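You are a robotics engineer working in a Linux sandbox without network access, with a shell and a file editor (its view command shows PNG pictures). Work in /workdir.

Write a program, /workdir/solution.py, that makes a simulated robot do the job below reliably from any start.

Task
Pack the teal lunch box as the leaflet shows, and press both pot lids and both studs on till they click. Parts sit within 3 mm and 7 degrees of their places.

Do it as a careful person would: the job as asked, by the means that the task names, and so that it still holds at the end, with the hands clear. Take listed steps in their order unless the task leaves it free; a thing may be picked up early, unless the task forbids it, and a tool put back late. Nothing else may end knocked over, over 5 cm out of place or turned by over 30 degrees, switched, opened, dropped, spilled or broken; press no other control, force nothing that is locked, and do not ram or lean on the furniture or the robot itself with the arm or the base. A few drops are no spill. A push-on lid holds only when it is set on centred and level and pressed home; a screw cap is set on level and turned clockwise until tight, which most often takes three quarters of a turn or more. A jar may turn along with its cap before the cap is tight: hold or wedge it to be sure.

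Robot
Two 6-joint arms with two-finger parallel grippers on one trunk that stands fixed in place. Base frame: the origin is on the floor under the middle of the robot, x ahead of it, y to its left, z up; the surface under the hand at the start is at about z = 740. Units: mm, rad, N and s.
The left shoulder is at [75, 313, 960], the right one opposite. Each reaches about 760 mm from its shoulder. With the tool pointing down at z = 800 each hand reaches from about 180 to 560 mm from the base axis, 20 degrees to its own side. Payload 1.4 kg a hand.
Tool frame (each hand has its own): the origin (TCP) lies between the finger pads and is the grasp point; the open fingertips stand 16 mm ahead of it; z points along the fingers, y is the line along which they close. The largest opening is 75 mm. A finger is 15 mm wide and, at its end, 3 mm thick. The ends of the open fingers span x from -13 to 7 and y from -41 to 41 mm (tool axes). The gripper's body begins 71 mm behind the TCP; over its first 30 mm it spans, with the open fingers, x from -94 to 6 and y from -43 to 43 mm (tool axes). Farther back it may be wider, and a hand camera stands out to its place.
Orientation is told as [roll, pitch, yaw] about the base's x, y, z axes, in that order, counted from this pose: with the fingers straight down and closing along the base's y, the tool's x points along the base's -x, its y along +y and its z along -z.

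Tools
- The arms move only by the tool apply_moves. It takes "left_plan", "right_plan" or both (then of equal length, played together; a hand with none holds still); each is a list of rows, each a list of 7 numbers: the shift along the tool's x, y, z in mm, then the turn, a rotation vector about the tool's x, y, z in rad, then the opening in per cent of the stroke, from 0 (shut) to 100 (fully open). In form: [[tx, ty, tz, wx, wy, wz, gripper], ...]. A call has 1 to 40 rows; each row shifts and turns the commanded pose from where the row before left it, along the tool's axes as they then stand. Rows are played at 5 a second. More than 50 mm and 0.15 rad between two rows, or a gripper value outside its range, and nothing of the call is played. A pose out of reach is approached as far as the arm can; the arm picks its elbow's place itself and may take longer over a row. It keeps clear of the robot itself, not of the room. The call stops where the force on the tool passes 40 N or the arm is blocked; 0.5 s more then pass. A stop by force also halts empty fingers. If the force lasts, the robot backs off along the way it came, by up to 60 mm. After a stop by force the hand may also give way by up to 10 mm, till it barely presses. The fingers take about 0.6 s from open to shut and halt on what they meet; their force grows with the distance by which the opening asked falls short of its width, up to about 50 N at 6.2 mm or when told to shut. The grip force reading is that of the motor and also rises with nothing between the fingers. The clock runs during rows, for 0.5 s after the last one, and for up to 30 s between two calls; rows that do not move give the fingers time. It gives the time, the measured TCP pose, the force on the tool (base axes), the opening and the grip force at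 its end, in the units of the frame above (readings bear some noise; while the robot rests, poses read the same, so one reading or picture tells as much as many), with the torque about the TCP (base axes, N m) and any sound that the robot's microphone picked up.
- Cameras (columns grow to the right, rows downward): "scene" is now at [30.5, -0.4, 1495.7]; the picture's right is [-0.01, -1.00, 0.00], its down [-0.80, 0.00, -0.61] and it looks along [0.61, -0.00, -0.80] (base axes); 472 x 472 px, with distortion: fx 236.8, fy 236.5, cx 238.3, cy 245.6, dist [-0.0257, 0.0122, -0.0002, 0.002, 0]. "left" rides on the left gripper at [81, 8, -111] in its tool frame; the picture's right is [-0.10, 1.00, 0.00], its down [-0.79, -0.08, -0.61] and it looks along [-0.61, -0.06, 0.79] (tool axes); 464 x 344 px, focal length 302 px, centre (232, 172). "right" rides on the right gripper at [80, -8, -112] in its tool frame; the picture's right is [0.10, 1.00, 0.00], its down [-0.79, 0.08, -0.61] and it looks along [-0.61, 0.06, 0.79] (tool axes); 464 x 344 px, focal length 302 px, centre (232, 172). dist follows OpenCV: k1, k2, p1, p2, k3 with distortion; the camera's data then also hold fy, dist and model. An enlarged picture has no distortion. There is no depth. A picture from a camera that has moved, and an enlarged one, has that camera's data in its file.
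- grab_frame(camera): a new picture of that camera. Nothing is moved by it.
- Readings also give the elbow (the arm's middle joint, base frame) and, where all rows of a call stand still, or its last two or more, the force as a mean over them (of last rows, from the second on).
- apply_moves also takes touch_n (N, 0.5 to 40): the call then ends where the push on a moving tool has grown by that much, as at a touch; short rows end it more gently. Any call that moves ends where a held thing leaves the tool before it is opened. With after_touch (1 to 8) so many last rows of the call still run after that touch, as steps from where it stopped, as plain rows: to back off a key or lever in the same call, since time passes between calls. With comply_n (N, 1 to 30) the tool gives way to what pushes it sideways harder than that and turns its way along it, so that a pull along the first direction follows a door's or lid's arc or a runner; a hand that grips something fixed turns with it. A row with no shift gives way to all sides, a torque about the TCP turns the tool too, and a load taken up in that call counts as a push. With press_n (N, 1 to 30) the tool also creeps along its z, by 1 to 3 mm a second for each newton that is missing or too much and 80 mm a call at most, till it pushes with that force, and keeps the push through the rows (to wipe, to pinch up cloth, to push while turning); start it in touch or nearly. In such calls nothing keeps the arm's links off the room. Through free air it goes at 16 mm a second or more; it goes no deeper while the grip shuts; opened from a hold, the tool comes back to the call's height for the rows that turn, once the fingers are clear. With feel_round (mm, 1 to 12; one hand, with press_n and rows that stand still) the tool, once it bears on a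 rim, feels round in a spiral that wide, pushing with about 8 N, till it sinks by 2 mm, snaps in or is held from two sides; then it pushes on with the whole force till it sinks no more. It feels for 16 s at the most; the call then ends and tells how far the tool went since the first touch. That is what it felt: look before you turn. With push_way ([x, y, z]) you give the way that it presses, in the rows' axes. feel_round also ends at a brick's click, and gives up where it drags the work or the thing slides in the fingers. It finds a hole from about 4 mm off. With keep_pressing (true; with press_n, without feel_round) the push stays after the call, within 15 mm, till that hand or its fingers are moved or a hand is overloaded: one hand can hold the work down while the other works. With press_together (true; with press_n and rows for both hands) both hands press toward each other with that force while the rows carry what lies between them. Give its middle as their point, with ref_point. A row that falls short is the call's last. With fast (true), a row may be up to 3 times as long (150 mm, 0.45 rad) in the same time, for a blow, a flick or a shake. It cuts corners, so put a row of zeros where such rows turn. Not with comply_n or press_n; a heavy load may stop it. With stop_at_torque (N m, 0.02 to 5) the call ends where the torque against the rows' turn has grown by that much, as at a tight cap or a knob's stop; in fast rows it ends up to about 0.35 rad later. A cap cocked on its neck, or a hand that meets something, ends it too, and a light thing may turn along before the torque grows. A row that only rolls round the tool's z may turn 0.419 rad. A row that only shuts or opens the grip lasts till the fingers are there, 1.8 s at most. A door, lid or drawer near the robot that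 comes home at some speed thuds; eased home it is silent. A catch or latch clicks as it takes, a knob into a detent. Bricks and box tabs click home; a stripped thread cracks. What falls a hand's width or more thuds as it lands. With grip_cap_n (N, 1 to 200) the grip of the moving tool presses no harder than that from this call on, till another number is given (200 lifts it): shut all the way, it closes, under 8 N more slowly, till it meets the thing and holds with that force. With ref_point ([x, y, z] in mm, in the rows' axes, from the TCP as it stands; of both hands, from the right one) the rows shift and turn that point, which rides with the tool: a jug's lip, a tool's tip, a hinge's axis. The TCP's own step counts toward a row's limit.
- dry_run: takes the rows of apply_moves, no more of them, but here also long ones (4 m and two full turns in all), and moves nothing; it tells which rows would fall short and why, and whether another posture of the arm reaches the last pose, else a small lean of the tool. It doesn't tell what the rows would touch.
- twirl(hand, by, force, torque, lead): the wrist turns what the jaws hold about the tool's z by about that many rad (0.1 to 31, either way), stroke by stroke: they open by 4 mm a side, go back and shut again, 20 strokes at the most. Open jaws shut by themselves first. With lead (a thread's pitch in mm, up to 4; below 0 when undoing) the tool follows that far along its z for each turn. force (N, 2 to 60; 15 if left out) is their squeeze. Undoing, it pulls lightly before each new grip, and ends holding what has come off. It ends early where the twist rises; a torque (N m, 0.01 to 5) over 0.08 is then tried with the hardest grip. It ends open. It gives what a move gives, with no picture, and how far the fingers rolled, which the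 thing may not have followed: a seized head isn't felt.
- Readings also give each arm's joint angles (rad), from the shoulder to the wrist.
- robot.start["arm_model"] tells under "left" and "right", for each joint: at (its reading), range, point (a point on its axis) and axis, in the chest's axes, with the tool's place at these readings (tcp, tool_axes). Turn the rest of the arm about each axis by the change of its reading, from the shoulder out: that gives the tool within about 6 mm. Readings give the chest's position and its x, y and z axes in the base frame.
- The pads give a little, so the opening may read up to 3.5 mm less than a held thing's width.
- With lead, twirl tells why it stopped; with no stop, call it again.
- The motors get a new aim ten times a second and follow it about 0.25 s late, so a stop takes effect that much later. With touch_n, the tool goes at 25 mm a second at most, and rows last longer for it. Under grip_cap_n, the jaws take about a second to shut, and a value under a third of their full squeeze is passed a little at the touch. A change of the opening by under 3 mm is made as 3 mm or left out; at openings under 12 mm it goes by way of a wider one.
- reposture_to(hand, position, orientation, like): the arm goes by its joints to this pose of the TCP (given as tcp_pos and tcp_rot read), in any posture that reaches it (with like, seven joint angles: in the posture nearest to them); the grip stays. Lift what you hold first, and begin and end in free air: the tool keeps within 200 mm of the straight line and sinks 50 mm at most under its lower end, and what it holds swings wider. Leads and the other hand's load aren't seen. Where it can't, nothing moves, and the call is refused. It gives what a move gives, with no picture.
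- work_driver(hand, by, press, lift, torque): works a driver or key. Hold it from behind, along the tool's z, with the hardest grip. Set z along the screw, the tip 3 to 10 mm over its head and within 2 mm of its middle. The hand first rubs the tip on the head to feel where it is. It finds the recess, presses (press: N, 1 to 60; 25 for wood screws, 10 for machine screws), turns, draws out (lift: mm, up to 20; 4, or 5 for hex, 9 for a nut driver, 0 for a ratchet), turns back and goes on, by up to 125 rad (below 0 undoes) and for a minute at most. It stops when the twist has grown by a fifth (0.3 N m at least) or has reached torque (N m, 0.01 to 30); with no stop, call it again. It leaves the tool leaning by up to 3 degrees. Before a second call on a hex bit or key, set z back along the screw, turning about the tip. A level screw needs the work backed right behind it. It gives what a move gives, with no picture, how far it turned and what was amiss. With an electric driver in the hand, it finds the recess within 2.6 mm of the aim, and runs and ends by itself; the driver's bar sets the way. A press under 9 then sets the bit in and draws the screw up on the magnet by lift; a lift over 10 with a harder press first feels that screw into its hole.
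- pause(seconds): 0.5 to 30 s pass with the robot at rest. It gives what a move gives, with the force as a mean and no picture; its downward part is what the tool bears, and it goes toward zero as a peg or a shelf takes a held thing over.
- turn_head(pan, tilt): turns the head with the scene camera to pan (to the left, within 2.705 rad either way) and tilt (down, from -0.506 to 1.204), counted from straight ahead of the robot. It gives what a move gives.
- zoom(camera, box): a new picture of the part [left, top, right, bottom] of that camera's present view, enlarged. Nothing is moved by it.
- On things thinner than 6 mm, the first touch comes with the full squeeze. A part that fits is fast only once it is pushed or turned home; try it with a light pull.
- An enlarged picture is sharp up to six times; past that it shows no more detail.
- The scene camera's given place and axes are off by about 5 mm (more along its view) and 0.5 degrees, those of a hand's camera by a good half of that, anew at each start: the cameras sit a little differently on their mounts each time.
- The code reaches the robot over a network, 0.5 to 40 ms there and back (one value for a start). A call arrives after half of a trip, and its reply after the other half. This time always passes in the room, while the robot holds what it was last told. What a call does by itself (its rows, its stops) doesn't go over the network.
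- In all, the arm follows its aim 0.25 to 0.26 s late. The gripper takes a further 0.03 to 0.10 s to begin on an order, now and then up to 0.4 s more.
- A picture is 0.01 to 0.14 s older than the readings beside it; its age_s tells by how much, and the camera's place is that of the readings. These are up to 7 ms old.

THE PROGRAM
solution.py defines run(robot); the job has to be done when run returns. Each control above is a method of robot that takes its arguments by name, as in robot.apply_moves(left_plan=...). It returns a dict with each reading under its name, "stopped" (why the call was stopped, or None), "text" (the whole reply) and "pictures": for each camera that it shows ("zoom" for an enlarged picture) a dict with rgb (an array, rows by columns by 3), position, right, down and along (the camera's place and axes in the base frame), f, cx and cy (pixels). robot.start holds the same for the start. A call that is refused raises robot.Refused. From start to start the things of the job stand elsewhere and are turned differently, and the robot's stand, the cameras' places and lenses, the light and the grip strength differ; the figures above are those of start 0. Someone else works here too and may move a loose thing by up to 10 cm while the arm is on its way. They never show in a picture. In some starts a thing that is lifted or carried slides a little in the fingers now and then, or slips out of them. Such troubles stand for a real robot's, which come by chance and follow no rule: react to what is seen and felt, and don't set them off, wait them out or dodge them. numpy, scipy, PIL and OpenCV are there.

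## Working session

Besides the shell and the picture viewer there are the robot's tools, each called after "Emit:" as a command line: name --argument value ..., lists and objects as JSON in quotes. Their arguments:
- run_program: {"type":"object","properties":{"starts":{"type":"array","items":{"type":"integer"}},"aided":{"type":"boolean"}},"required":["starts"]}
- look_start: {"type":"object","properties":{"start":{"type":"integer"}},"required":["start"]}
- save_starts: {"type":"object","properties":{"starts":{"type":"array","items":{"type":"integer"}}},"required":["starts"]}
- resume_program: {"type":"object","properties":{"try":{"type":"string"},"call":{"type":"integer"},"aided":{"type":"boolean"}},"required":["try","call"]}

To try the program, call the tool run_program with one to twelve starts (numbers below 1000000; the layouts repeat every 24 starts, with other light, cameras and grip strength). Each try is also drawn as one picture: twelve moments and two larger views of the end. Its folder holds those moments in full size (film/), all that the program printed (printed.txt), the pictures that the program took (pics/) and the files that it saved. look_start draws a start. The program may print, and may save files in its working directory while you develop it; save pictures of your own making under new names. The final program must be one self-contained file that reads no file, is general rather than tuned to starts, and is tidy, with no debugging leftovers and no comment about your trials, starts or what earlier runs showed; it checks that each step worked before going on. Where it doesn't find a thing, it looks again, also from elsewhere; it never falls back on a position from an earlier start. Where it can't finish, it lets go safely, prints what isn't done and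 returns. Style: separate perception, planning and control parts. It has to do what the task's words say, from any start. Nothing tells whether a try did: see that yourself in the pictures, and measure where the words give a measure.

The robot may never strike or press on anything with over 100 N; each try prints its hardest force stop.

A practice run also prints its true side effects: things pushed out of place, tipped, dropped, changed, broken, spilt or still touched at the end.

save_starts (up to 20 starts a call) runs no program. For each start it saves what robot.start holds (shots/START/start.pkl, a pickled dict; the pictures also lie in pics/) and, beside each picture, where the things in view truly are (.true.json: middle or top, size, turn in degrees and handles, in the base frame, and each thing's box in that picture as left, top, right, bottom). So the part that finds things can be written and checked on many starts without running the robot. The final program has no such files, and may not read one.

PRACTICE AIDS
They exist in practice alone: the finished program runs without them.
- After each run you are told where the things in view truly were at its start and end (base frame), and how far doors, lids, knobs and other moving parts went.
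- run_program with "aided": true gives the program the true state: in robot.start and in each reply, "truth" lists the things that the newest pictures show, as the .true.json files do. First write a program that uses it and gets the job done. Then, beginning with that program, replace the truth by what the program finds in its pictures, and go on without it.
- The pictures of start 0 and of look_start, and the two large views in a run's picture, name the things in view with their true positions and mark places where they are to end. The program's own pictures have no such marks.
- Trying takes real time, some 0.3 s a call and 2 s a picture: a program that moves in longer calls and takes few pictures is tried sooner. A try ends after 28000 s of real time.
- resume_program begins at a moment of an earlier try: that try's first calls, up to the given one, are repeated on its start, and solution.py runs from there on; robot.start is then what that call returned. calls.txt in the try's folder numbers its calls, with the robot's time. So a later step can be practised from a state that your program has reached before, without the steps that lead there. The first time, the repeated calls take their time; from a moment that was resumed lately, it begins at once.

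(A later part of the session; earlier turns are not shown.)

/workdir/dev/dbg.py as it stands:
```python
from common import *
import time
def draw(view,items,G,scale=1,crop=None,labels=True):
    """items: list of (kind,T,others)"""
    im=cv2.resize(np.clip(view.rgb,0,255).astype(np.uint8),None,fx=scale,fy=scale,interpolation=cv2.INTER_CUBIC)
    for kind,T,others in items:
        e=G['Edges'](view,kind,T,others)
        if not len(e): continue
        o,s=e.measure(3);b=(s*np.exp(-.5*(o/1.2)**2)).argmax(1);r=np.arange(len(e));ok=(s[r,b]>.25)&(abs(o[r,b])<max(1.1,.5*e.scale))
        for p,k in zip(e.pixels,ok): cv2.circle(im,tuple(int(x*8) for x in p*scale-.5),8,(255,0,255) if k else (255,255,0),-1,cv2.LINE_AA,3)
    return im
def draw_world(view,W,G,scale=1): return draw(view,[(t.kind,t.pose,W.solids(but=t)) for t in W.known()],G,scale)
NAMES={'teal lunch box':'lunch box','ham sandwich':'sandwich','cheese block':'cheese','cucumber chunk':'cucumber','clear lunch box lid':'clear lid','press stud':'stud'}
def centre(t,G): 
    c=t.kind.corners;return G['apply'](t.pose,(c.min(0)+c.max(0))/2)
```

```bash
cd /workdir && cat src/h_arm.py src/i_job.py; cat dev/tail.py build.py dev/tr.sh
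```

```text
# ----------------------------------------------------------------------------------------------
# Control: one arm
# ----------------------------------------------------------------------------------------------

class Trouble(Exception):
    """A step went otherwise than planned."""


class Arm:
    """Moves one tool to true poses."""

    STILL = np.zeros(6)
    ASIDES = ((0, 0, 0), (0.7, 0.9, 0), (-0.7, -0.9, 0), (-0.7, 0.6, 0.6), (0.7, -0.6, -0.6), (0, 1.8, 0), (0, -1.8, 0))

    def __init__(self, robot, hand):
        self.robot, self.hand, self.load, self.opening = robot, hand, None, STROKE
        self.clicked = False
        self.note(robot.start)
        self.aim, self.doubt = self.reading, 1.0  # the commanded pose, and its variance over that of the arm's lag
        self.given_eye = inverse(self.reading) @ given_pose(robot.start["pictures"][hand])
        self.mount = ArmMount(hand, self.given_eye)
        side = 1 if hand == "left" else -1
        self.park = shift(190, 520 * side, 1020) @ spin(EZ, 35 * side) @ pose(DOWN)

    def note(self, reply):
        R = Rotation.from_euler("xyz", reply[self.hand + "_tcp_rot"]).as_matrix()
        self.reading, self.width = pose(R @ DOWN, reply[self.hand + "_tcp_pos"]), reply[self.hand + "_gripper_width"]
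        self.force = reply[self.hand + "_ft_force"]
        self.clicked |= any(sound in reply.get("text", "") for sound in ("snap", "click"))

    @property
    def pose(self):
        return self.mount.tool(self.mount.kinematics.joints(self.reading))

    @property
    def gape(self):
        """How far the fingers are apart; the pads give a little on what they hold."""
        return self.width + (self.load is not None)

    def play(self, steps, free=False, **options):
        """Run steps of the tool at the present opening. In free air, the readings tell where the aim lies."""
        for first in range(0, len(steps), 40):
            rows = [[*map(float, step), float(100 * self.opening / STROKE)] for step in steps[first:first + 40]]
            try:
                reply = self.robot.apply_moves(**{self.hand + "_plan": rows}, **options)
            except self.robot.Refused as refusal:
                raise Trouble(f"a move was refused: {refusal}") from refusal
            self.note(reply)
            for row in rows:
                self.aim = self.aim @ nudged(np.eye(4), np.array(row[:6]))
            if reply["stopped"] or gap(self.aim, self.reading)[0] > 15:
                self.aim, self.doubt = self.reading, 9.0
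            elif free:
                gain = self.doubt / (self.doubt + 1)
                self.aim, self.doubt = between(self.aim, self.reading, gain), gain + 0.15
            if reply["stopped"] and not options:
                raise Trouble(f"the {self.hand} arm was stopped: {reply['stopped']}")
            if "out of reach" in reply["text"]:
                self.aim, self.doubt = self.reading, 9.0
                raise Trouble(f"the {self.hand} arm does not reach there")
        return reply

    def move(self, *stretches, stride=45.0, rest=0, free=True):
        """Pass through stretches of poses, each in even rows of at most stride mm."""
        path = [self.aim]
        for stretch in stretches:
            poses = path[-1:] + [self.mount.reading(T) for T in stretch]
            lengths = [max(gap(A, B)[0] / stride, gap(A, B)[1] / 7.5) + 1e-6 for A, B in itertools.pairwise(poses)]
            run = np.r_[0, np.cumsum(lengths)]
            if run[-1] > 0.05 or stretch is stretches[-1]:
                marks = np.linspace(0, run[-1], 1 + int(np.ceil(run[-1])))[1:]
                for index in np.interp(marks, run, np.arange(len(poses))):
                    before = min(int(index), len(poses) - 2)
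                    path.append(between(poses[before], poses[before + 1], index - before))
        steps = [difference(inverse(A) @ B, np.eye(4)) for A, B in itertools.pairwise(path)]
        return self.play(steps + [self.STILL] * rest, free)

    def lowest(self, T):
        """The points of the load, or else of the pads, that are lowest with the tool at T."""
        if self.load is None:
            return np.array([(x, y * self.gape, PINCH) for x in (-10, 10) for y in (-0.5, 0.5)])
        points = apply(self.load.grip, self.load.kind.corners)
        heights = apply(T, points)[:, 2]
        return points[heights < heights.min() + 4]

    def miss(self, T):
        """How far the lowest points are from where T has them; height counts half."""
        points = self.lowest(T)
        return np.linalg.norm((apply(self.pose, points) - apply(T, points)) * (1, 1, 0.5), axis=1).max()

    def height(self, T):
        """How far the lowest points are above where T has them."""
        points = self.lowest(T)
        return np.mean(apply(self.pose, points)[:, 2] - apply(T, points)[:, 2])

    def settle(self, T, tolerance, stride=25.0):
        """Go straight to a pose, and correct until the readings are within the tolerance."""
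        for _ in range(4):
            if self.miss(T) < tolerance:
                break
            self.move([T], stride=stride)

    def lower(self, T, level, entry):
        """Go down from a level over T, in short steps about the entry. Tells whether nothing stopped the load."""
        while level > -2:
            step = min(4 if level > entry - 10 else 11, level + 2)
            level -= step
            self.move([raised(T, level)], stride=step / 1.9, free=False)
            if self.height(T) > max(level + 5.5, 3.5):
                return False
        return self.height(T) < 3.5

    def insert(self, T, entry):
        """Lower a close-fitting load to T; where it lands on an edge, try a little aside. Tells whether it is down."""
        for x, y, yaw in self.ASIDES:
            middle = (T @ self.load.grip)
            aside = nudged(middle, np.r_[middle[:3, :2] @ (x, y), 0, 0, np.radians(yaw)]) @ inverse(self.load.grip)
            level = self.height(T)
            if (x, y, yaw) != self.ASIDES[0]:
                self.move([raised(aside, level + 3)], stride=6, free=False)
            if self.lower(aside, level, entry):
                return True
        return False

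    def open(self, opening):
        self.opening = min(opening, STROKE)
        self.play([self.STILL])

    def shut(self, squeeze):
        self.opening, self.clicked = 0.0, False
        self.play([self.STILL], grip_cap_n=squeeze)
        self.play([self.STILL])

    def press(self, T):
        """Bear down below T, harder step by step, till something clicks; then ease off. Tells whether it clicked."""
        for depth in range(4, 29, 4):
            if self.clicked or self.force[2] > 27:
                break
            self.move([raised(T, -depth)], stride=2, free=False)
        self.move([raised(T, min(self.height(T), 0) + 1)], stride=8, free=False)
        return self.clicked


# ----------------------------------------------------------------------------------------------
# Control: the job, step by step
# ----------------------------------------------------------------------------------------------

class Hopeless(Exception):
    """The job cannot be finished."""


class Job:
    ATTEMPTS = 9  # carries for one seat

    def __init__(self, robot):
        self.robot, self.world = robot, World()
        self.arms = {hand: Arm(robot, hand) for hand in HANDS}
        self.eyes = Eyes(robot, self.world)
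        self.planner = Planner(self.world, {hand: arm.mount for hand, arm in self.arms.items()})
        self.done = {}  # seat: the thing that is in it

    def prepare(self):
        self.robot.turn_head(pan=0.0, tilt=1.0)
        self.survey()
        for hand in reversed(HANDS):
            self.calibrate(self.use(hand))

    def do(self):
        for seat in LEAFLET:
            if seat not in self.done:
                self.fill(seat)
        self.clear()

    # Getting about

    def travel(self, arm, goal):
        """Bring the hand above a pose, clear of all things."""
        if arm.load is None:
            arm.opening = STROKE
        arm.move(*self.planner.route(arm.hand, arm.pose, goal, arm.load), rest=1)

    def clear(self, but=None):
        for arm in self.arms.values():
            if arm is not but and gap(arm.pose, arm.park)[0] > 60:
                self.travel(arm, arm.park)

    def use(self, hand):
        self.clear(but=self.arms[hand])
        return self.arms[hand]

    def survey(self):
        self.clear()
        self.eyes.survey()

    def calibrate(self, arm):
        """Learn an arm's errors from views of the box."""
        for roll in (0.0, 1.2, -1.2):
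            viewpoint = self.planner.viewpoint(arm.hand, self.world.box.pose[:3, 3], 250, roll)
            if viewpoint is not None:
                self.travel(arm, viewpoint)
                self.eyes.look(arm, gauge=True)

    # Filling a seat

    def goal(self, seat):
        return self.world.all(seat.base)[0].pose @ seat.pose

    def fill(self, seat):
        for _ in range(self.ATTEMPTS):
            try:
                if self.carry(seat):
                    return
            except Trouble as trouble:
                print(f"{seat}: {trouble}")
                self.recover()
        raise Hopeless(f"the {seat} could not be put in its place")

    def carry(self, seat):
        """Bring a part one leg nearer to a seat. Tells whether it is in it."""
        arm, direct = next((arm for arm in self.arms.values() if arm.load is not None), None), True
        if arm is None:
            thing, leg = self.choose(seat)
            arm, direct = self.use(leg.hand), leg.direct
            if not self.take(arm, thing, leg):
                return False
        thing = arm.load
        turned = self.planner.put_down(arm.hand, thing, self.goal(seat)) if direct else None
        if turned is None:
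            self.set_down(arm, self.goal(seat))
            return False
        if self.put_in(arm, seat, turned) and self.sits(thing, seat):
            self.done[seat] = thing
        return seat in self.done

    def choose(self, seat):
        """The part that is best taken for a seat, and how."""
        free = [thing for thing in self.world.all(seat.kind) if thing not in self.done.values()]
        if all(thing.pose is None for thing in free) or self.world.box.pose is None:
            self.survey()
        legs = [(thing, self.planner.first_leg(thing, self.goal(seat))) for thing in free if thing.pose is not None]
        legs = [(thing, leg) for thing, leg in legs if leg is not None]
        if not legs:
            raise Hopeless(f"there is no way to take the {seat}")
        return min(legs, key=lambda item: item[1].cost)

    def sits(self, thing, seat):
        if thing.pose is None:
            return False
        distance, angle = gap(thing.pose, thing.kind.likest(self.goal(seat), thing.pose))
        return distance < (4.0 if seat.entry else 2.3) and angle < 5.0

    def take(self, arm, thing, leg):
        """Pick a thing up; but not if, from near by, it lies otherwise than was planned for."""
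        planned = thing.pose
        self.travel(arm, planned @ leg.grasp @ skewed(leg.skew))
        if thing not in self.eyes.look(arm):
            self.find(arm, thing, [(planned, LYING_LEVEL)])
            return False
        distance, angle = gap(thing.pose, planned)
        if distance > 10 or angle > 10:
            return False
        target = thing.pose @ leg.grasp @ skewed(leg.skew)
        arm.opening = self.planner.opening(target, leg.width + 0.4 * abs(leg.skew), thing)
        arm.settle(within_reach(arm.mount, raised(target, arm.height(target) - 8)), 2.0)
        arm.move([target], stride=12)
        arm.settle(target, 1.5)
        slip = difference(inverse(thing.pose @ leg.grasp) @ arm.pose @ skewed(-leg.skew), np.eye(4))
        grip = inverse(leg.grasp @ nudged(np.eye(4), slip * (1, 0, 1, 0, 1, 0)))
        arm.shut(thing.kind.squeeze)
        if leg.skew:
            arm.move([tipped(thing, arm.pose, grip)], stride=4, free=False)
        if not leg.width - 5.5 < arm.width < leg.width + 3 + 0.3 * abs(leg.skew):
            raise Trouble("the fingers did not close on it")
        thing.grip = thing.taken = grip
        thing.packed, thing.width, arm.load = None, leg.width, thing
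        up = (arm.pose @ grip @ inverse(thing.pose))[:3, 2]
        arm.move([shift(*12 * up) @ arm.pose], stride=6)
        self.rise(arm)
        if thing not in self.eyes.look(arm):
            raise Trouble("it is not seen in the fingers")
        return True

    def rise(self, arm):
        arm.move(self.planner.route(arm.hand, arm.pose, arm.pose, arm.load)[0], stride=18)

    def find(self, arm, thing, guesses):
        """Look for a thing that the last picture did not bear out: in that picture, then from farther off."""
        spot = guesses[0][0][:3, 3]
        for distance in (None, 260):
            thing.pose = thing.packed = None
            if distance:
                viewpoint = self.planner.viewpoint(arm.hand, spot, distance)
                if viewpoint is None:
                    return
                self.travel(arm, viewpoint)
                self.eyes.look(arm)
            self.world.seek(self.eyes.last, thing, guesses, 0.55, JOGGED)
            self.world.search(self.eyes.last, [thing])
            if thing.pose is not None:
                return

    def bring(self, arm, goal):
        """Carry the load above a goal."""
        self.travel(arm, goal @ inverse(arm.load.grip))
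        self.watch(arm)

    def watch(self, arm):
        if arm.load not in self.eyes.look(arm):
            raise Trouble("it is no longer seen in the fingers")

    def set_down(self, arm, goal=None):
        """Put the load on a free spot of the table, where it is best taken anew for the goal."""
        spot = self.planner.stopover(arm.hand, arm.load, goal)
        spot = None if spot is None else self.planner.put_down(arm.hand, arm.load, spot)
        if spot is None:
            raise Hopeless(f"there is no place to set the {arm.load} down")
        self.bring(arm, spot)
        target = spot @ inverse(arm.load.grip)
        arm.settle(raised(target, 8), 2.0)
        arm.move([raised(target, 0.5)], stride=4, free=False)
        self.let_go(arm, spot[2, 3])

    def put_in(self, arm, seat, turned):
        """Bring the load into its seat and let it go. Tells whether it went in."""
        thing = arm.load

        def target(height=0.0):
            return raised(thing.kind.likest(self.goal(seat), turned) @ inverse(thing.grip), height)

        self.bring(arm, turned)
        arm.settle(target(arm.height(target()) - 6), 2.0)
        above, down = seat.entry + 5 if seat.entry else 36, True
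        for _ in range(4):
            arm.move([target(above)], stride=12)
            self.watch(arm)
            arm.settle(target(above), 1.5)
            if not seat.entry:
                arm.move([target(1.0)], stride=8, free=False)
                break
            if down := arm.insert(target(seat.snap), seat.entry - seat.snap):
                break
        if seat.snap and down:
            down = arm.press(target())
        self.let_go(arm, self.goal(seat)[2, 3])
        if thing.pose is not None:
            thing.packed = inverse(self.world.box.pose) @ thing.pose
        return down

    def let_go(self, arm, level):
        """Open the fingers, rise, and see how the thing lies; its origin should be at that level."""
        thing = arm.load
        left_at = arm.pose @ thing.grip
        resting = raised(levelled(left_at), level - left_at[2, 3])
        thing.pose, thing.spread = resting, LET_GO
        arm.open(self.planner.opening(arm.pose, thing.width, thing))
        thing.grip = arm.load = None
        self.rise(arm)
        arm.open(STROKE)
        if thing not in self.eyes.look(arm):
            self.find(arm, thing, [(resting, LYING_LEVEL), (left_at, LYING_ANYHOW)])

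    def recover(self):
        """Get both hands clear of all things, and empty unless they hold their load well."""
        for arm in self.arms.values():
            if arm.load is not None and arm.width < arm.load.width - 5.5:
                arm.load.pose = arm.load.grip = None
                arm.load = None
            if arm.load is None and not arm.opening:
                arm.open(arm.width + 10)
            self.rise(arm)


def run(robot):
    job = Job(robot)
    try:
        job.prepare()
        job.do()
    except (Trouble, Hopeless) as trouble:
        print(f"Not done: {trouble}")


# ---- development only ----
import pickle, time, base64, traceback, re, zlib
np.set_printoptions(precision=1, suppress=True, linewidth=200)
TRACE, CALLS, LOOKS, CHECKS = [], [], {}, {}
JOB = None
def say(*a): TRACE.append(' '.join(map(str, a)))
def short(t): return ''.join(w[:3] for w in t.kind.name.split()) + (str(JOB.world.all(t.kind).index(t)) if len(JOB.world.all(t.kind)) > 1 else '')
class Spy:
    def __init__(s, robot, n=0): s.robot, s.n, s.start, s.Refused, s.t = robot, n, robot.start, robot.Refused, 0
    def __getattr__(s, name):
        def call(**kw):
            r = getattr(s.robot, name)(**kw); s.n += 1
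            d = {k: v for k, v in r.items() if k != 'pictures'}
            d.update(call=name, kw=kw, n=s.n, pictures={c: {k: v for k, v in p.items() if k != 'rgb'} for c, p in r.get('pictures', {}).items()})
            CALLS.append(d); s.t = r.get('time', s.t)
            if name == 'apply_moves':
                h = 'left' if 'left_plan' in kw else 'right'; o = {k: v for k, v in kw.items() if not k.endswith('_plan') and k != 'push_way'}
                extra = [l for l in r['text'].split('\n') if l.strip() and not re.match(r'(time|left|right|chest|head pan)', l) and l != r['stopped']]
                if o or extra or r['stopped']: say(f'   #{s.n} {r["time"]}s', o, 'w', r[h + '_gripper_width'], 'g', r[h + '_grasp_force'], 'F', r[h + '_ft_force'], 'STOP ' + r['stopped'] if r['stopped'] else '', ' | '.join(extra)[:420])
            return r
        return call
def snapshot(j):
    T = j.world.things
    return pickle.loads(pickle.dumps(dict(things=[{k: v for k, v in vars(t).items() if k != 'kind'} for t in T],
        mounts={h: {k: v for k, v in vars(a.mount).items() if k != 'kinematics'} for h, a in j.arms.items()},
        arms={h: {**{k: v for k, v in vars(a).items() if k not in ('robot', 'mount', 'load')}, 'load': None if a.load is None else T.index(a.load)} for h, a in j.arms.items()},
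        head=vars(j.eyes.head), tints=j.eyes.tints, done={LEAFLET.index(s): T.index(t) for s, t in j.done.items() if t in T},
        start={**{k: v for k, v in j.robot.start.items() if k.endswith(('_tcp_pos', '_tcp_rot', '_width'))}, 'pictures': {c: {k: v for k, v in p.items() if k != 'rgb'} for c, p in j.robot.start['pictures'].items()}})))
def restore(robot, S):
    global JOB
    S = pickle.loads(pickle.dumps(S)); robot.start = {**S['start'], 'left_ft_force': [0, 0, 0], 'right_ft_force': [0, 0, 0]}; JOB = j = Job(robot); T = j.world.things
    for t, d in zip(T, S['things']): vars(t).update(d)
    for h, a in j.arms.items():
        vars(a.mount).update(S['mounts'][h]); vars(a).update(S['arms'][h]); a.load = None if a.load is None else T[a.load]
    vars(j.eyes.head).update(S['head']); j.eyes.tints = S['tints']; j.done = {LEAFLET[s]: T[t] for s, t in S['done'].items()}
    return j
def wrap(cls, name):
    def deco(f):
        old = getattr(cls, name); setattr(cls, name, lambda self, *a, **k: f(old, self, *a, **k))
    return deco
def deg(d): return np.r_[d[:3], np.degrees(d[3:])]
@wrap(World, 'follow')
def _(old, w, view, mount, things):
    before = {t: t.pose for t in things}; c = mount.camera(mount.state); fits = old(w, view, mount, things)
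    TRACE[-1] += ' cam%.1f/%.1f ' % gap(view.pose, c) + ' '.join(f'{short(t)}:{f.quality * 100:.0f}' + (f'n{f.count}' if f.quality < .5 else '') + ('d%.0f' % gap(t.pose, before[t])[0] if gap(t.pose, before[t])[0] > 1.5 else '') for t, f in fits.items() if f.count >= 10)
    return fits
@wrap(Eyes, 'follow_load')
def _(old, e, view, tool, thing):
    g = thing.grip; r = old(e, view, tool, thing); TRACE[-1] += f' held[{r} {deg(difference(thing.grip, g))}]'; return r
@wrap(Eyes, 'look')
def _(old, e, arm, *a, **k):
    n = e.robot.n + 1; LOOKS[n] = dict(state=snapshot(JOB), hand=arm.hand, k=k); say(f'  look#{n} {arm.hand[0]}'); t = time.process_time(); i = len(TRACE) - 1
    r = old(e, arm, *a, **k); LOOKS[n]['after'] = snapshot(JOB)
    if time.process_time() - t > 1: TRACE[i] += ' (%.1fs)' % (time.process_time() - t)
    return r
@wrap(Eyes, 'survey')
def _(old, e):
    n = e.robot.n + 1; LOOKS[n] = dict(state=snapshot(JOB), hand='scene'); say(f'  survey#{n}'); t = time.process_time(); r = old(e); LOOKS[n]['after'] = snapshot(JOB)
    say('   lost:', [short(t) for t in e.world.lost()], '%.1fs' % (time.process_time() - t)); return r
@wrap(World, 'search')
def _(old, w, view, things, *a):
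    lost = [t for t in things if t.pose is None]; old(w, view, things, *a)
    if 0 < len(lost) < 4: say('   search', [(short(t), None if t.pose is None else t.pose[:3, 3].round()) for t in lost])
@wrap(Job, 'carry')
def _(old, j, seat):
    CHECKS[j.robot.n] = snapshot(j); say(f'== {LEAFLET.index(seat)} {seat} @{j.robot.n} t={j.robot.t}'); save(); return old(j, seat)
@wrap(Job, 'take')
def _(old, j, arm, thing, leg):
    say(f'  take {short(thing)} {arm.hand} at {thing.pose[:3, 3].round()} w{leg.width:.0f} lean{np.degrees(np.arccos(-(thing.pose @ leg.grasp)[2, 2])):.0f} skew{leg.skew} cost{leg.cost:.1f}', '' if leg.direct else 'VIA')
    return old(j, arm, thing, leg)
@wrap(Job, 'sits')
def _(old, j, thing, seat):
    r = old(j, thing, seat)
    if thing.pose is not None: G = thing.kind.likest(j.goal(seat), thing.pose); B = inverse(j.world.box.pose); say('  sits', r, deg(difference(B @ thing.pose, B @ G)))
    return r
@wrap(Job, 'recover')
def _(old, j, *a): say('  TROUBLE', traceback.format_exc().strip().split('\n')[-1]); return old(j, *a)
@wrap(Arm, 'settle')
def _(old, a, T, tol, **k):
    n = a.robot.n; r = old(a, T, tol, **k)
    if a.robot.n - n > 2 or a.miss(T) > tol: say(f'   settle x{a.robot.n - n} miss {a.miss(T):.1f}/{tol}')
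    return r
@wrap(Arm, 'press')
def _(old, a, T):
    say('   press'); a.watch = T; r = old(a, T); a.watch = None; TRACE[-1] += f' -> {r}'; return r
@wrap(Arm, 'insert')
def _(old, a, T, entry):
    n = len(CALLS); say('   insert'); a.watch = T; r = old(a, T, entry); a.watch = None; TRACE[-1] += f' -> {r}'; return r
@wrap(Arm, 'lower')
def _(old, a, *p):
    r = old(a, *p); TRACE[-1] += '' if r else ' X'; return r
@wrap(Planner, 'stopover')
def _(old, p, *a):
    r = old(p, *a); say('  stopover', None if r is None else r[:3, 3].round()); return r
@wrap(Arm, 'move')
def _(old, a, *p, **k):
    r = old(a, *p, **k); T = getattr(a, 'watch', None)
    if T is not None:
        P = a.lowest(T).mean(0); d = apply(a.pose, P) - apply(T, P)
        TRACE[-1] += ' %.0f>%.1f(%.1f,%.1f)F%.0f' % (a.height(T) + (a.aim - a.reading)[2, 3], a.height(T), d[0], d[1], r[a.hand + '_ft_force'][2])
    return r
def save():
    open('trace.txt', 'w').write('\n'.join(TRACE) + '\n'); pickle.dump(dict(calls=CALLS, looks=LOOKS, checks=CHECKS), open('log.pkl', 'wb'))
def run(robot):
    global JOB
    spy = Spy(robot, RESUME[0] if RESUME else 0)
    try:
        if RESUME: job = restore(spy, pickle.loads(zlib.decompress(base64.b64decode(RESUME[1]))))
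        else: JOB = job = Job(spy); job.prepare()
        job.done.update({s: Thing(s.kind) for k, s in enumerate(LEAFLET) if s not in job.done and (k >= UPTO or ONLY and k not in ONLY)})
        job.do()
    except Exception as e:
        say('END', traceback.format_exc()[-900:]); print('Not done:', repr(e))
    finally:
        say('time', spy.t, 'cpu', round(time.process_time())); save()
"""build.py [final] [upto=N] [resume=RUN:CALL]"""
import sys,glob,pickle,base64,zlib
A=dict((a.split('=')+[1])[:2] for a in sys.argv[1:])
s=''.join(open(f).read().strip('\n')+'\n\n\n' for f in ['src/_head.py']+sorted(glob.glob('src/[a-z]_*.py'))).strip('\n')+'\n'
if 'final' not in A:
    R=None
    if 'resume' in A:
        run,n=A['resume'].split(':');S=pickle.load(open(f'runs/{run}/log.pkl','rb'))['checks'][int(n)]
        R=(int(n),base64.b64encode(zlib.compress(pickle.dumps(S))).decode())
    s+=open('dev/tail.py').read()+f'UPTO={A.get("upto",99)}\nONLY=[{A.get("only","")}]\nRESUME={R!r}\n'
open('solution.py','w').write(s);compile(s,'solution.py','exec');print(len(s.split('\n')),'lines')
#!/bin/bash
# tr.sh RUN [width] : trace without looks that went well
grep -v "^  File\|^    \|^$" /workdir/runs/$1/trace.txt | awk '!/look#/ || /False/' | grep -v "grip_cap_n\|settle x" | tail -n +3 | cut -c1-${2:-300}
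```

```bash
cd /workdir && cat runs/015_start0/trace.txt | cut -c1-330 | head -40; echo; cat runs/015_start1/trace.txt | cut -c1-330 | head -70; ls runs runs/015_start1; cat dev/rp.py
```

```text
  survey#3
   search [('lunbox', array([510., 110., 738.])), ('fooboa', array([527., 425., 738.])), ('lidboa', array([ 528., -205.,  740.]))] cam0.1/0.2 lunbox:84d2 fooboa:70d2 lidboa:95d2
   lost: [] 10.0s
  look#13 r cam12.9/2.2 lunbox:84 san0:72
  look#15 r cam2.9/0.8 lunbox:83 san0:83 lidboa:70
  look#17 r cam1.7/0.7 lunbox:8n400 san0:64
  look#20 l cam67.1/4.3 lunbox:81 fooboa:0n17 lidboa:5n17
  look#22 l cam0.8/0.6 lunbox:89 fooboa:0n16 san0:5n62 fla:42n18
  look#24 l cam1.4/0.3 lunbox:86 lidboa:1n29 san0:0n107 redpotlid:0n18 clelid:0n12
== 9 red pot @24 t=44.4
  take redpot left at [540. 474. 771.] w52 lean30 skew0 cost0.8 
  look#26 l cam10.0/0.8 fooboa:3n58 redpot:2n108 san1:0n10 icepac:0n37 yelpot:10n108 div2:17n28 div1:85 che:23n16 div0:0n18
   search [('redpot', array([500., 484., 771.]))]
== 9 red pot @26 t=48.1
  take redpot left at [500. 484. 771.] w52 lean22 skew0 cost0.7 
  look#28 l cam6.8/0.9 fooboa:2n67 redpot:72 san1:2n62 icepac:0n27 yelpot:7n78 div2:68
   #33 56.1s {'grip_cap_n': 15.0} w 51.1 g 12.2 F [-2.4, 0.4, 0.6]  
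  look#37 l held[True [-0.8 -0.4 -0.3  0.9  0.7 -0.9]] cam0.0/0.0 fooboa:4n47 san1:15n77 icepac:1n12 yelpot:9n42 div2:42n14
  look#39 l held[True [ 0.3  0.4 -0.1 -0.4  0.2  0.9]] cam1.2/1.1 lunbox:81 lidboa:37n39 redpotlid:0n55
  look#42 l held[True [-0.   0.3 -0.1 -0.4 -0.1  0. ]] cam0.8/0.1 lunbox:72 lidboa:17n31 redpotlid:1n42
   insert 12>13.4(-1.4,1.5)F1 9>10.3(-0.1,-0.0)F0 5>6.1(1.3,-0.7)F2 1>1.1(1.3,-0.8)F0 -2>0.1(1.5,-0.6)F4 -> True
  look#53 l cam0.7/0.1 lunbox:74 redpot:74 lidboa:34n55 redpotlid:0n43
  sits True [-0.2 -0.4  0.3  0.3  0.   0. ]
== 10 yellow pot @53 t=73.7
  take yelpot left at [540. 393. 771.] w52 lean38 skew0 cost1.2 
  look#55 l cam3.3/0.4 fooboa:9n53 icepac:0n26 yelpot:9n100 div2:67d4 fla:0n35 div1:83d2 div0:0n31
   search [('yelpot', array([707., 440., 766.]))]
== 10 yellow pot @55 t=76.9
END 
  File "solution.py", line 1716, in fill
    if self.carry(seat):
       ~~~~~~~~~~^^^^^^
  File "solution.py", line 1925, in <lambda>
    old = getattr(cls, name); setattr(cls, name, lambda self, *a, **k: f(old, self, *a, **k))
                                                                       ~^^^^^^^^^^^^^^^^^^^^
  File "solution.py", line 1952, in _
    CHECKS[j.robot.n] = snapshot(j); say(f'== {LEAFLET.index(seat)} {seat} @{j.robot.n} t={j.robot.t}'); save(); return old(j, seat)
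                                                                                                                        ~~~^^^^^^^^^
  File "solution.py", line 1727, in carry
    thing, leg = self.choose(seat)

  survey#4
   search [('lunbox', array([516.,   5., 728.])), ('fooboa', array([539., 312., 728.])), ('lidboa', array([ 528., -311.,  731.]))] cam8.3/0.3 lunbox:84d4 fooboa:74d4 lidboa:97d4
   lost: [] 10.5s
  look#14 r cam5.9/2.7 lunbox:86 lidboa:80
  look#16 r cam2.5/0.5 lunbox:83 fooboa:54d3 fla:90 lidboa:64
  look#18 r cam1.3/0.7 lunbox:81
  look#21 l cam6.9/3.1 lunbox:84 fooboa:61
  look#23 l cam0.8/0.6 lunbox:85
  look#25 l cam2.8/0.3 lunbox:85 lidboa:82 redpotlid:87 fooboa:50d3
== 9 red pot @25 t=43.2
  take redpot left at [573. 359. 771.] w52 lean30 skew0 cost0.8 
  look#27 l cam3.6/0.7 fooboa:54d3 redpot:70d2 che:26n39 icepac:88
   #30 51.1s {'grip_cap_n': 15.0} w 50.6 g 13.0 F [-0.5, -0.2, 0.5]  
  look#34 l held[True [ 0.9 -0.4  0.9  1.6  3.3 -0.7]] cam1.6/0.1 fooboa:57 yelpot:81d2 che:43n56 icepac:83
  look#36 l held[True [ 0.5  0.   0.6 -2.1 -3.2  0.5]] cam1.2/0.2 lunbox:90 lidboa:78
  look#39 l held[True [ 0.8 -0.2 -1.1  0.5  0.1  0. ]] cam0.5/0.1 lunbox:83 lidboa:67 redpotlid:81
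   insert 10>11.0(0.4,0.3)F0 6>8.4(0.3,-0.3)F-0 2>4.9(0.5,0.2)F1 -2>0.9(-0.2,0.5)F3 -2>0.9(-0.2,0.5)F2 -> True
  look#50 l cam0.6/0.0 lunbox:83 redpot:73 lidboa:67 redpotlid:93
  sits True [-0.2 -0.3  0.3 -0.3  0.4 -0. ]
== 10 yellow pot @50 t=71.6
  take yelpot left at [553. 281. 771.] w52 lean37 skew0 cost1.1 
  look#52 l cam1.6/0.5 lunbox:71 fooboa:72 yelpot:62 div1:88 div2:86 fla:81 div0:80
   #56 79.6s {'grip_cap_n': 15.0} w 51.0 g 13.2 F [-1.8, 0.5, 1.6]  
  look#60 l held[True [ 0.7 -0.1 -0.6 -0.  -0.7  0.2]] cam0.8/0.1 fooboa:77 che:52 fla:81
  look#62 l held[True [ 0.5 -0.1  1.   0.1 -0.1 -0.3]] cam1.5/0.1 lunbox:80 redpot:83 lidboa:31n12 clelid:80 redpotlid:84
  look#66 l held[True [ 0.3  0.8 -0.3 -0.8  0.   0.4]] cam0.4/0.0 lunbox:71 redpot:76 redpotlid:79 clelid:59
   insert 14>16.4(1.3,0.2)F0 10>11.7(0.8,1.6)F0 6>8.1(1.8,0.2)F-0 2>4.6(1.4,-0.0)F0 -2>1.3(1.5,0.3)F1 -2>1.3(1.5,0.3)F1 -> True
  look#76 l cam0.3/0.0 lunbox:60 redpot:81 yelpot:61d2 redpotlid:83 clelid:65
  sits True [-0.2 -0.2 -0.  -0.   0.3  0. ]
== 11 red pot lid @76 t=98.6
  take redpotlid right at [ 453. -193.  756.] w58 lean0 skew0 cost2.6 
  look#79 r cam1.9/0.4 lidboa:90d2 redpotlid:90
   #82 112.2s {'grip_cap_n': 35.0} w 56.9 g 33.9 F [-0.3, 0.1, 0.3]  
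  look#86 r held[True [-0.4  0.2 -1.1 -0.2 -0.8  0.2]] cam0.5/0.1 lidboa:94
  look#88 r held[True [ 0.5 -0.1  0.7  0.   0.7 -0.6]] cam1.1/0.2 lunbox:62 redpot:29n26 yelpot:65 lidboa:41n12
  look#91 r held[True [ 0.1 -0.   0.2 -1.  -2.2  0.6]] cam1.1/0.2 lunbox:62 redpot:59d4 yelpot:68 lidboa:77d5
   insert 8>8.5(0.4,-0.8)F1 4>5.6(0.9,-0.2)F2 -0>4.1(0.2,1.9)F6 -2>3.1(-0.5,2.0)F7 -> True
   press -4>2.3(-0.8,3.1)F11 -8>0.7(-1.7,4.1)F14
   #99 131.4s {} w 56.9 g 29.1 F [-4.2, -3.2, 11.8]  heard: snap -12>-2.9(-1.4,5.7)F12 -2>-0.4(-0.1,3.7)F2 -> True
  look#104 r cam0.5/0.0 lunbox:61 redpotlid:91 redpot:74 yelpot:57 lidboa:87
  sits False [-4.7 -0.4  0.3  0.4  0.1 -0. ]
== 11 red pot lid @104 t=135.1
  take redpotlid right at [482. -68. 783.] w58 lean0 skew0 cost3.8 
  look#106 r cam2.1/0.1 lunbox:76 redpotlid:93 redpot:13n12 yelpot:70
   #109 145.0s {'grip_cap_n': 35.0} w 56.9 g 30.9 F [4.6, 3.4, 2.0]  
  look#113 r held[True [ 0.3  0.1  0.2  0.2 -0.7 -0.3]] cam0.2/0.0 lunbox:78 redpot:14n40 yelpot:74
  look#115 r held[True [ 0.1  0.  -0.2 -0.1  0.9 -0.1]] cam1.0/0.2 lunbox:64 lidboa:86d3 yelpot:83 redpot:10n33
  look#118 r held[True [-0.   0.1  0.2  0.5 -0.8 -0.3]] cam0.7/0.1 lunbox:64 lidboa:88 yelpot:85 redpot:0n16
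   insert 7>9.9(-0.3,-0.3)F3 3>9.0(-0.3,-0.6)F6 X 12>10.9(-0.0,-0.7)F-1 5>9.1(-0.4,-0.9)F7 1>8.2(-0.4,-0.5)F10 X 11>12.3(1.9,1.0)F-1 4>8.7(1.2,0.6)F5 0>7.4(1.0,0.8)F9 X 10>10.3(1.5,0.1)F-0 3>8.4(1.4,0.4)F6 -1>7.2(1.1,0.2)F11 X 10>10.1(0.3,0.4)F-1 3>8.3(-0.1,0.6)F6 -1>7.4(-0.1,0.3)F13 X 10>10.4(0.9,-0.3)F-2 3>8.7(0.8,-0.6)F8 -1>7
  look#142 r held[True [ 0.  -0.   0.4 -0.5 -0.4  0.7]] cam0.2/0.0 lunbox:61 lidboa:86 yelpot:83 redpot:0n14
   insert 6>9.0(-0.2,0.0)F5 2>7.7(-0.3,-0.5)F9 X 11>9.8(-0.2,-0.6)F-1 4>8.0(-0.2,-0.3)F5 -0>7.2(-0.4,-0.4)F11 X 10>11.8(1.9,2.2)F-1 3>5.2(0.5,3.0)F3 -1>0.4(0.0,3.4)F0 -2>-1.1(0.3,3.4)F0 -> True
   press -4>-0.4(0.6,2.3)F7 -8>-1.9(0.5,2.2)F11 -12>-2.4(0.6,2.0)F13 -16>-3.4(0.6,1.7)F17 -4>-4.3(0.4,1.5)F22 -24>-15.9(-1.8,-2.5)F34 -15>-10.7(0.0,-1.2)F29 -> False
  look#162 r cam0.3/0.0 lunbox:58 lidboa:88 redpotlid:86d5 yelpot:83 redpot:0n13
== 11 red pot lid @162 t=196.9
  take redpotlid right at [483. -69. 783.] w58 lean1 skew0 cost3.8 
  look#164 r cam1.0/0.1 lunbox:72 lidboa:83 redpotlid:87 yelpot:80 redpot:6n14
   #167 201.8s {'grip_cap_n': 35.0} w 56.5 g 34.2 F [3.5, 3.0, 3.8]  
  look#171 r held[True [ 1.3  0.  -0.8  0.8  0.5  0.7]] cam0.4/0.1 lunbox:79 lidboa:82 yelpot:80 redpot:12n43
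  look#173 r held[True [ 0.   0.1  0.4 -1.2 -0.4 -0.3]] cam1.3/0.3 lunbox:55 redpot:44n20 yelpot:57d2 lidboa:55d2
  look#176 r held[True [ 0.   0.   0.  -0.2 -0.7 -1.3]] cam1.0/0.3 lunbox:55 redpot:55d4 yelpot:61d2 lidboa:74d2
   settle x4 miss 1.8/1.5
   insert 7>9.4(-0.4,1.6)F1 3>8.4(-0.4,1.6)F8 -1>7.5(-0.6,2.3)F10 X 10>11.9(0.5,1.9)F-2 3>8.4(0.8,2.2)F6 -1>7.0(0.7,2.5)F10 X 10>9.6(0.1,1.9)F-2 3>8.0(0.3,2.1)F5 -1>7.1(0.4,2.4)F11 X 10>10.5(-0.9,3.1)F-1 3>7.9(-0.4,2.5)F5 -1>6.6(-0.7,3.8)F9 X 9>9.1(0.0,2.8)F-2 2>7.2(0.7,2.7)F7 -2>6.4(0.6,3.4)F12 X 9>9.6(-0.0,4.3)F-1 2>6.9(0.3,4.
  look#203 r held[True [-0.1 -0.  -0.5  0.4 -5.8  1. ]] cam0.9/0.1 lunbox:57d2 redpot:73d3 yelpot:60 lidboa:60
   settle x3 miss 1.1/1.5
   insert 9>11.1(0.3,0.7)F0 5>8.5(0.6,0.9)F4 1>8.1(0.4,0.9)F9 X 11>11.4(1.0,1.3)F-2 4>8.5(1.3,1.2)F5 0>7.6(0.8,1.6)F12 X 11>10.0(0.6,0.8)F-1 3>8.5(1.1,0.6)F7 -1>7.5(0.5,1.3)F11 X 10>11.4(0.5,1.2)F-2 3>8.0(0.5,1.3)F4 -1>7.0(0.6,1.0)F10 X 10>9.5(1.4,0.0)F-2 3>8.1(1.4,0.3)F7 -1>7.1(1.4,0.0)F10 X 10>10.6(1.2,1.4)F-0 3>8.3(0.9,1.5)F7
  look#229 r held[True [-0.  -0.  -0.2  0.1 -1.7  0.3]] cam1.0/0.1 lunbox:47n202 redpot:79d3 yelpot:63d3 lidboa:68
   insert 8>9.5(0.9,-0.3)F0 4>8.6(0.7,0.1)F6 -1>7.5(0.7,-0.1)F9 X 11>11.7(1.5,-0.0)F-1 3>8.5(1.7,0.1)F5 -1>7.5(1.2,0.4)F9 X 11>10.6(1.5,-0.7)F-3 3>8.9(1.2,-0.7)F6 -1>7.6(1.4,-0.6)F8 X 11>11.0(1.3,-0.4)F-1 4>8.6(1.4,-0.5)F2 -0>7.7(1.2,-0.3)F8 X 11>11.1(2.2,-1.2)F-2 4>8.5(3.0,-1.2)F4 -0>8.0(2.7,-0.8)F8 X 11>11.5(2.1,-0.2)F-1 4>8.4
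  look#253 r held[True [-0.   0.  -0.  -0.  -0.1  0.3]] cam0.6/0.1 lunbox:38n237 redpot:79d4 lidboa:68 yelpot:64d2
   settle x4 miss 1.5/1.5
   insert 9>10.0(0.7,0.3)F1 5>8.3(0.7,0.2)F4 1>7.7(0.7,0.3)F9 X 11>10.6(0.4,0.4)F-1 4>8.4(0.6,0.6)F5 -0>7.5(-0.2,1.4)F10 X 10>9.9(0.5,-0.1)F-2 3>8.3(0.5,0.3)F4 -1>7.5(0.1,0.7)F10 X 10>11.2(0.2,-0.0)F1 3>7.9(-0.2,-0.1)F6 -1>7.2(-0.8,0.3)F10 X 10>9.6(0.2,-0.5)F-2 3>8.0(0.3,-0.2)F5 -1>7.4(0.1,-0.1)F11 X 10>10.0(-0.2,0.5)F-1 3>8.3(0
runs:
002_start0
003_start0
004_start0
005_start0
005_start4
005_start7
006_start0
006_start8
007_start1
007_start3
008_start0
008_start1
008_start10
008_start11
008_start2
008_start3
008_start4
008_start5
008_start6
008_start7
008_start8
008_start9
009_start0
010_start0
011_start0
011_start3
012_start0
013_start0
013_start1
014_start0
014_start7
015_start0
015_start1

runs/015_start1:
calls.txt
film
film.png
log.pkl
pics
printed.txt
solution.py
trace.txt
"""replay tools: rp.py RUN n n ... [redo] -> overlay of looks in tmp/a.png"""
from dbg import *
load_src(*[os.path.basename(f)[:-3] for f in sorted(glob.glob('/workdir/src/[a-z]_*.py'))],g=globals())
exec(open('/workdir/dev/tail.py').read())
class Run:
    def __init__(s,name):
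        s.dir='/workdir/runs/'+name;s.log=pickle.load(open(s.dir+'/log.pkl','rb'));s.calls={c['n']:c for c in s.log['calls']};s.looks=s.log['looks']
        s.files=sorted(f for f in glob.glob(s.dir+'/pics/*.png') if not os.path.basename(f).startswith('000'))
        ns=[n for n,c in s.calls.items() if c['pictures']];s.file=dict(zip(ns,s.files[-len(ns):]))
    def reply(s,n):
        c=dict(s.calls[n]);c['pictures']={k:{**p,'rgb':cv2.imread(s.file[n])[:,:,::-1].copy()} for k,p in c['pictures'].items()};return c
    def job(s,n,which='state'):
        class Fake:
            Refused=RuntimeError;start=None;t=0
            def __getattr__(f,name):
                def call(**kw): f.n+=1;return s.reply(f.n)
                return call
        f=Fake();f.n=n-1
        return restore(f,s.looks[n][which] if n in s.looks and which!='check' else s.log['checks'][n])
    def redo(s,n):
        j=s.job(n);h=s.looks[n]['hand']
        if h=='scene': v=j.eyes.survey()
        else: j.eyes.look(j.arms[h],**s.looks[n]['k']);v=j.eyes.last
        return j,v
    def overlay(s,n,scale=1):
        j,v=s.redo(n);h=s.looks[n]['hand'];W=j.world;items=[(t.kind,t.pose,W.solids(but=t)) for t in W.known()]
        im=draw(v,items,globals(),scale)
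        if h!='scene':
            a=j.arms[h];tool=v.pose@inverse(a.mount.eye)
            if a.load is not None or s.looks[n]['k']:
                v2=View(im.astype(np.float32) if scale==1 else cv2.resize(im,None,fx=1/scale,fy=1/scale,interpolation=cv2.INTER_AREA).astype(np.float32),v.focal,v.centre,v.pose);v2.rgb=v.rgb
                if a.load is not None: v2.in_the_way=v.in_the_way[:-len(a.load.kind.solids)];it=(a.load.kind,tool@a.load.grip,W.solids())
                else: it=(FINGERTIPS,tool,[])
                i2=draw(v2,[it],globals(),scale);base=draw(v2,[],globals(),scale);m=(i2!=base).any(2);im[m]=i2[m]
        return im
if __name__=='__main__':
    R=Run(sys.argv[1]);ns=[int(a) for a in sys.argv[2:] if a.isdigit()];o=dict(a.split('=') for a in sys.argv[2:] if '=' in a)
    show([R.reply(n)['pictures'].popitem()[1]['rgb'] if 'raw' in sys.argv else R.overlay(n,int(o.get('s',1))) for n in ns],cols=int(o.get('c',3)),labels=ns)
    if 'v' in sys.argv: print('\n'.join(TRACE))
```

View /workdir/start0/pics/000_scene.png

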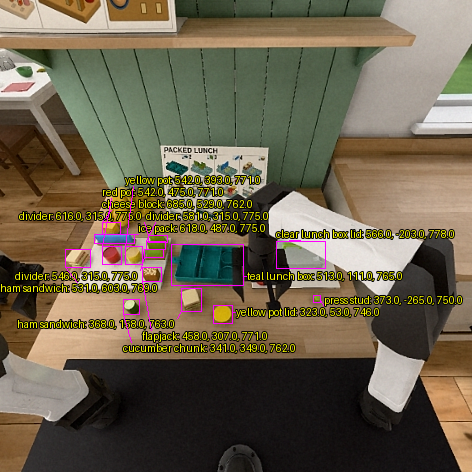

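```bash
cd /workdir/dev && export OMP_NUM_THREADS=1 OPENBLAS_NUM_THREADS=1 && python3 rp.py 015_start1 88 91 104 229 s=1 c=2 v | cut -c1-250
```

```text
  look#88 r held[True [ 0.5 -0.1  0.7  0.   0.7 -0.6]] cam1.1/0.2 lunbox:62 redpot:29n26 yelpot:65 lidboa:41n12
  look#91 r held[True [ 0.1 -0.   0.2 -1.  -2.2  0.6]] cam1.1/0.2 lunbox:62 redpot:59d4 yelpot:68 lidboa:77d5
  look#104 r cam0.5/0.0 lunbox:61 redpotlid:91 redpot:74 yelpot:57 lidboa:87
  look#229 r held[True [-0.  -0.  -0.2  0.1 -1.7  0.3]] cam1.0/0.1 lunbox:47n202 redpot:79d3 yelpot:63d3 lidboa:68
```

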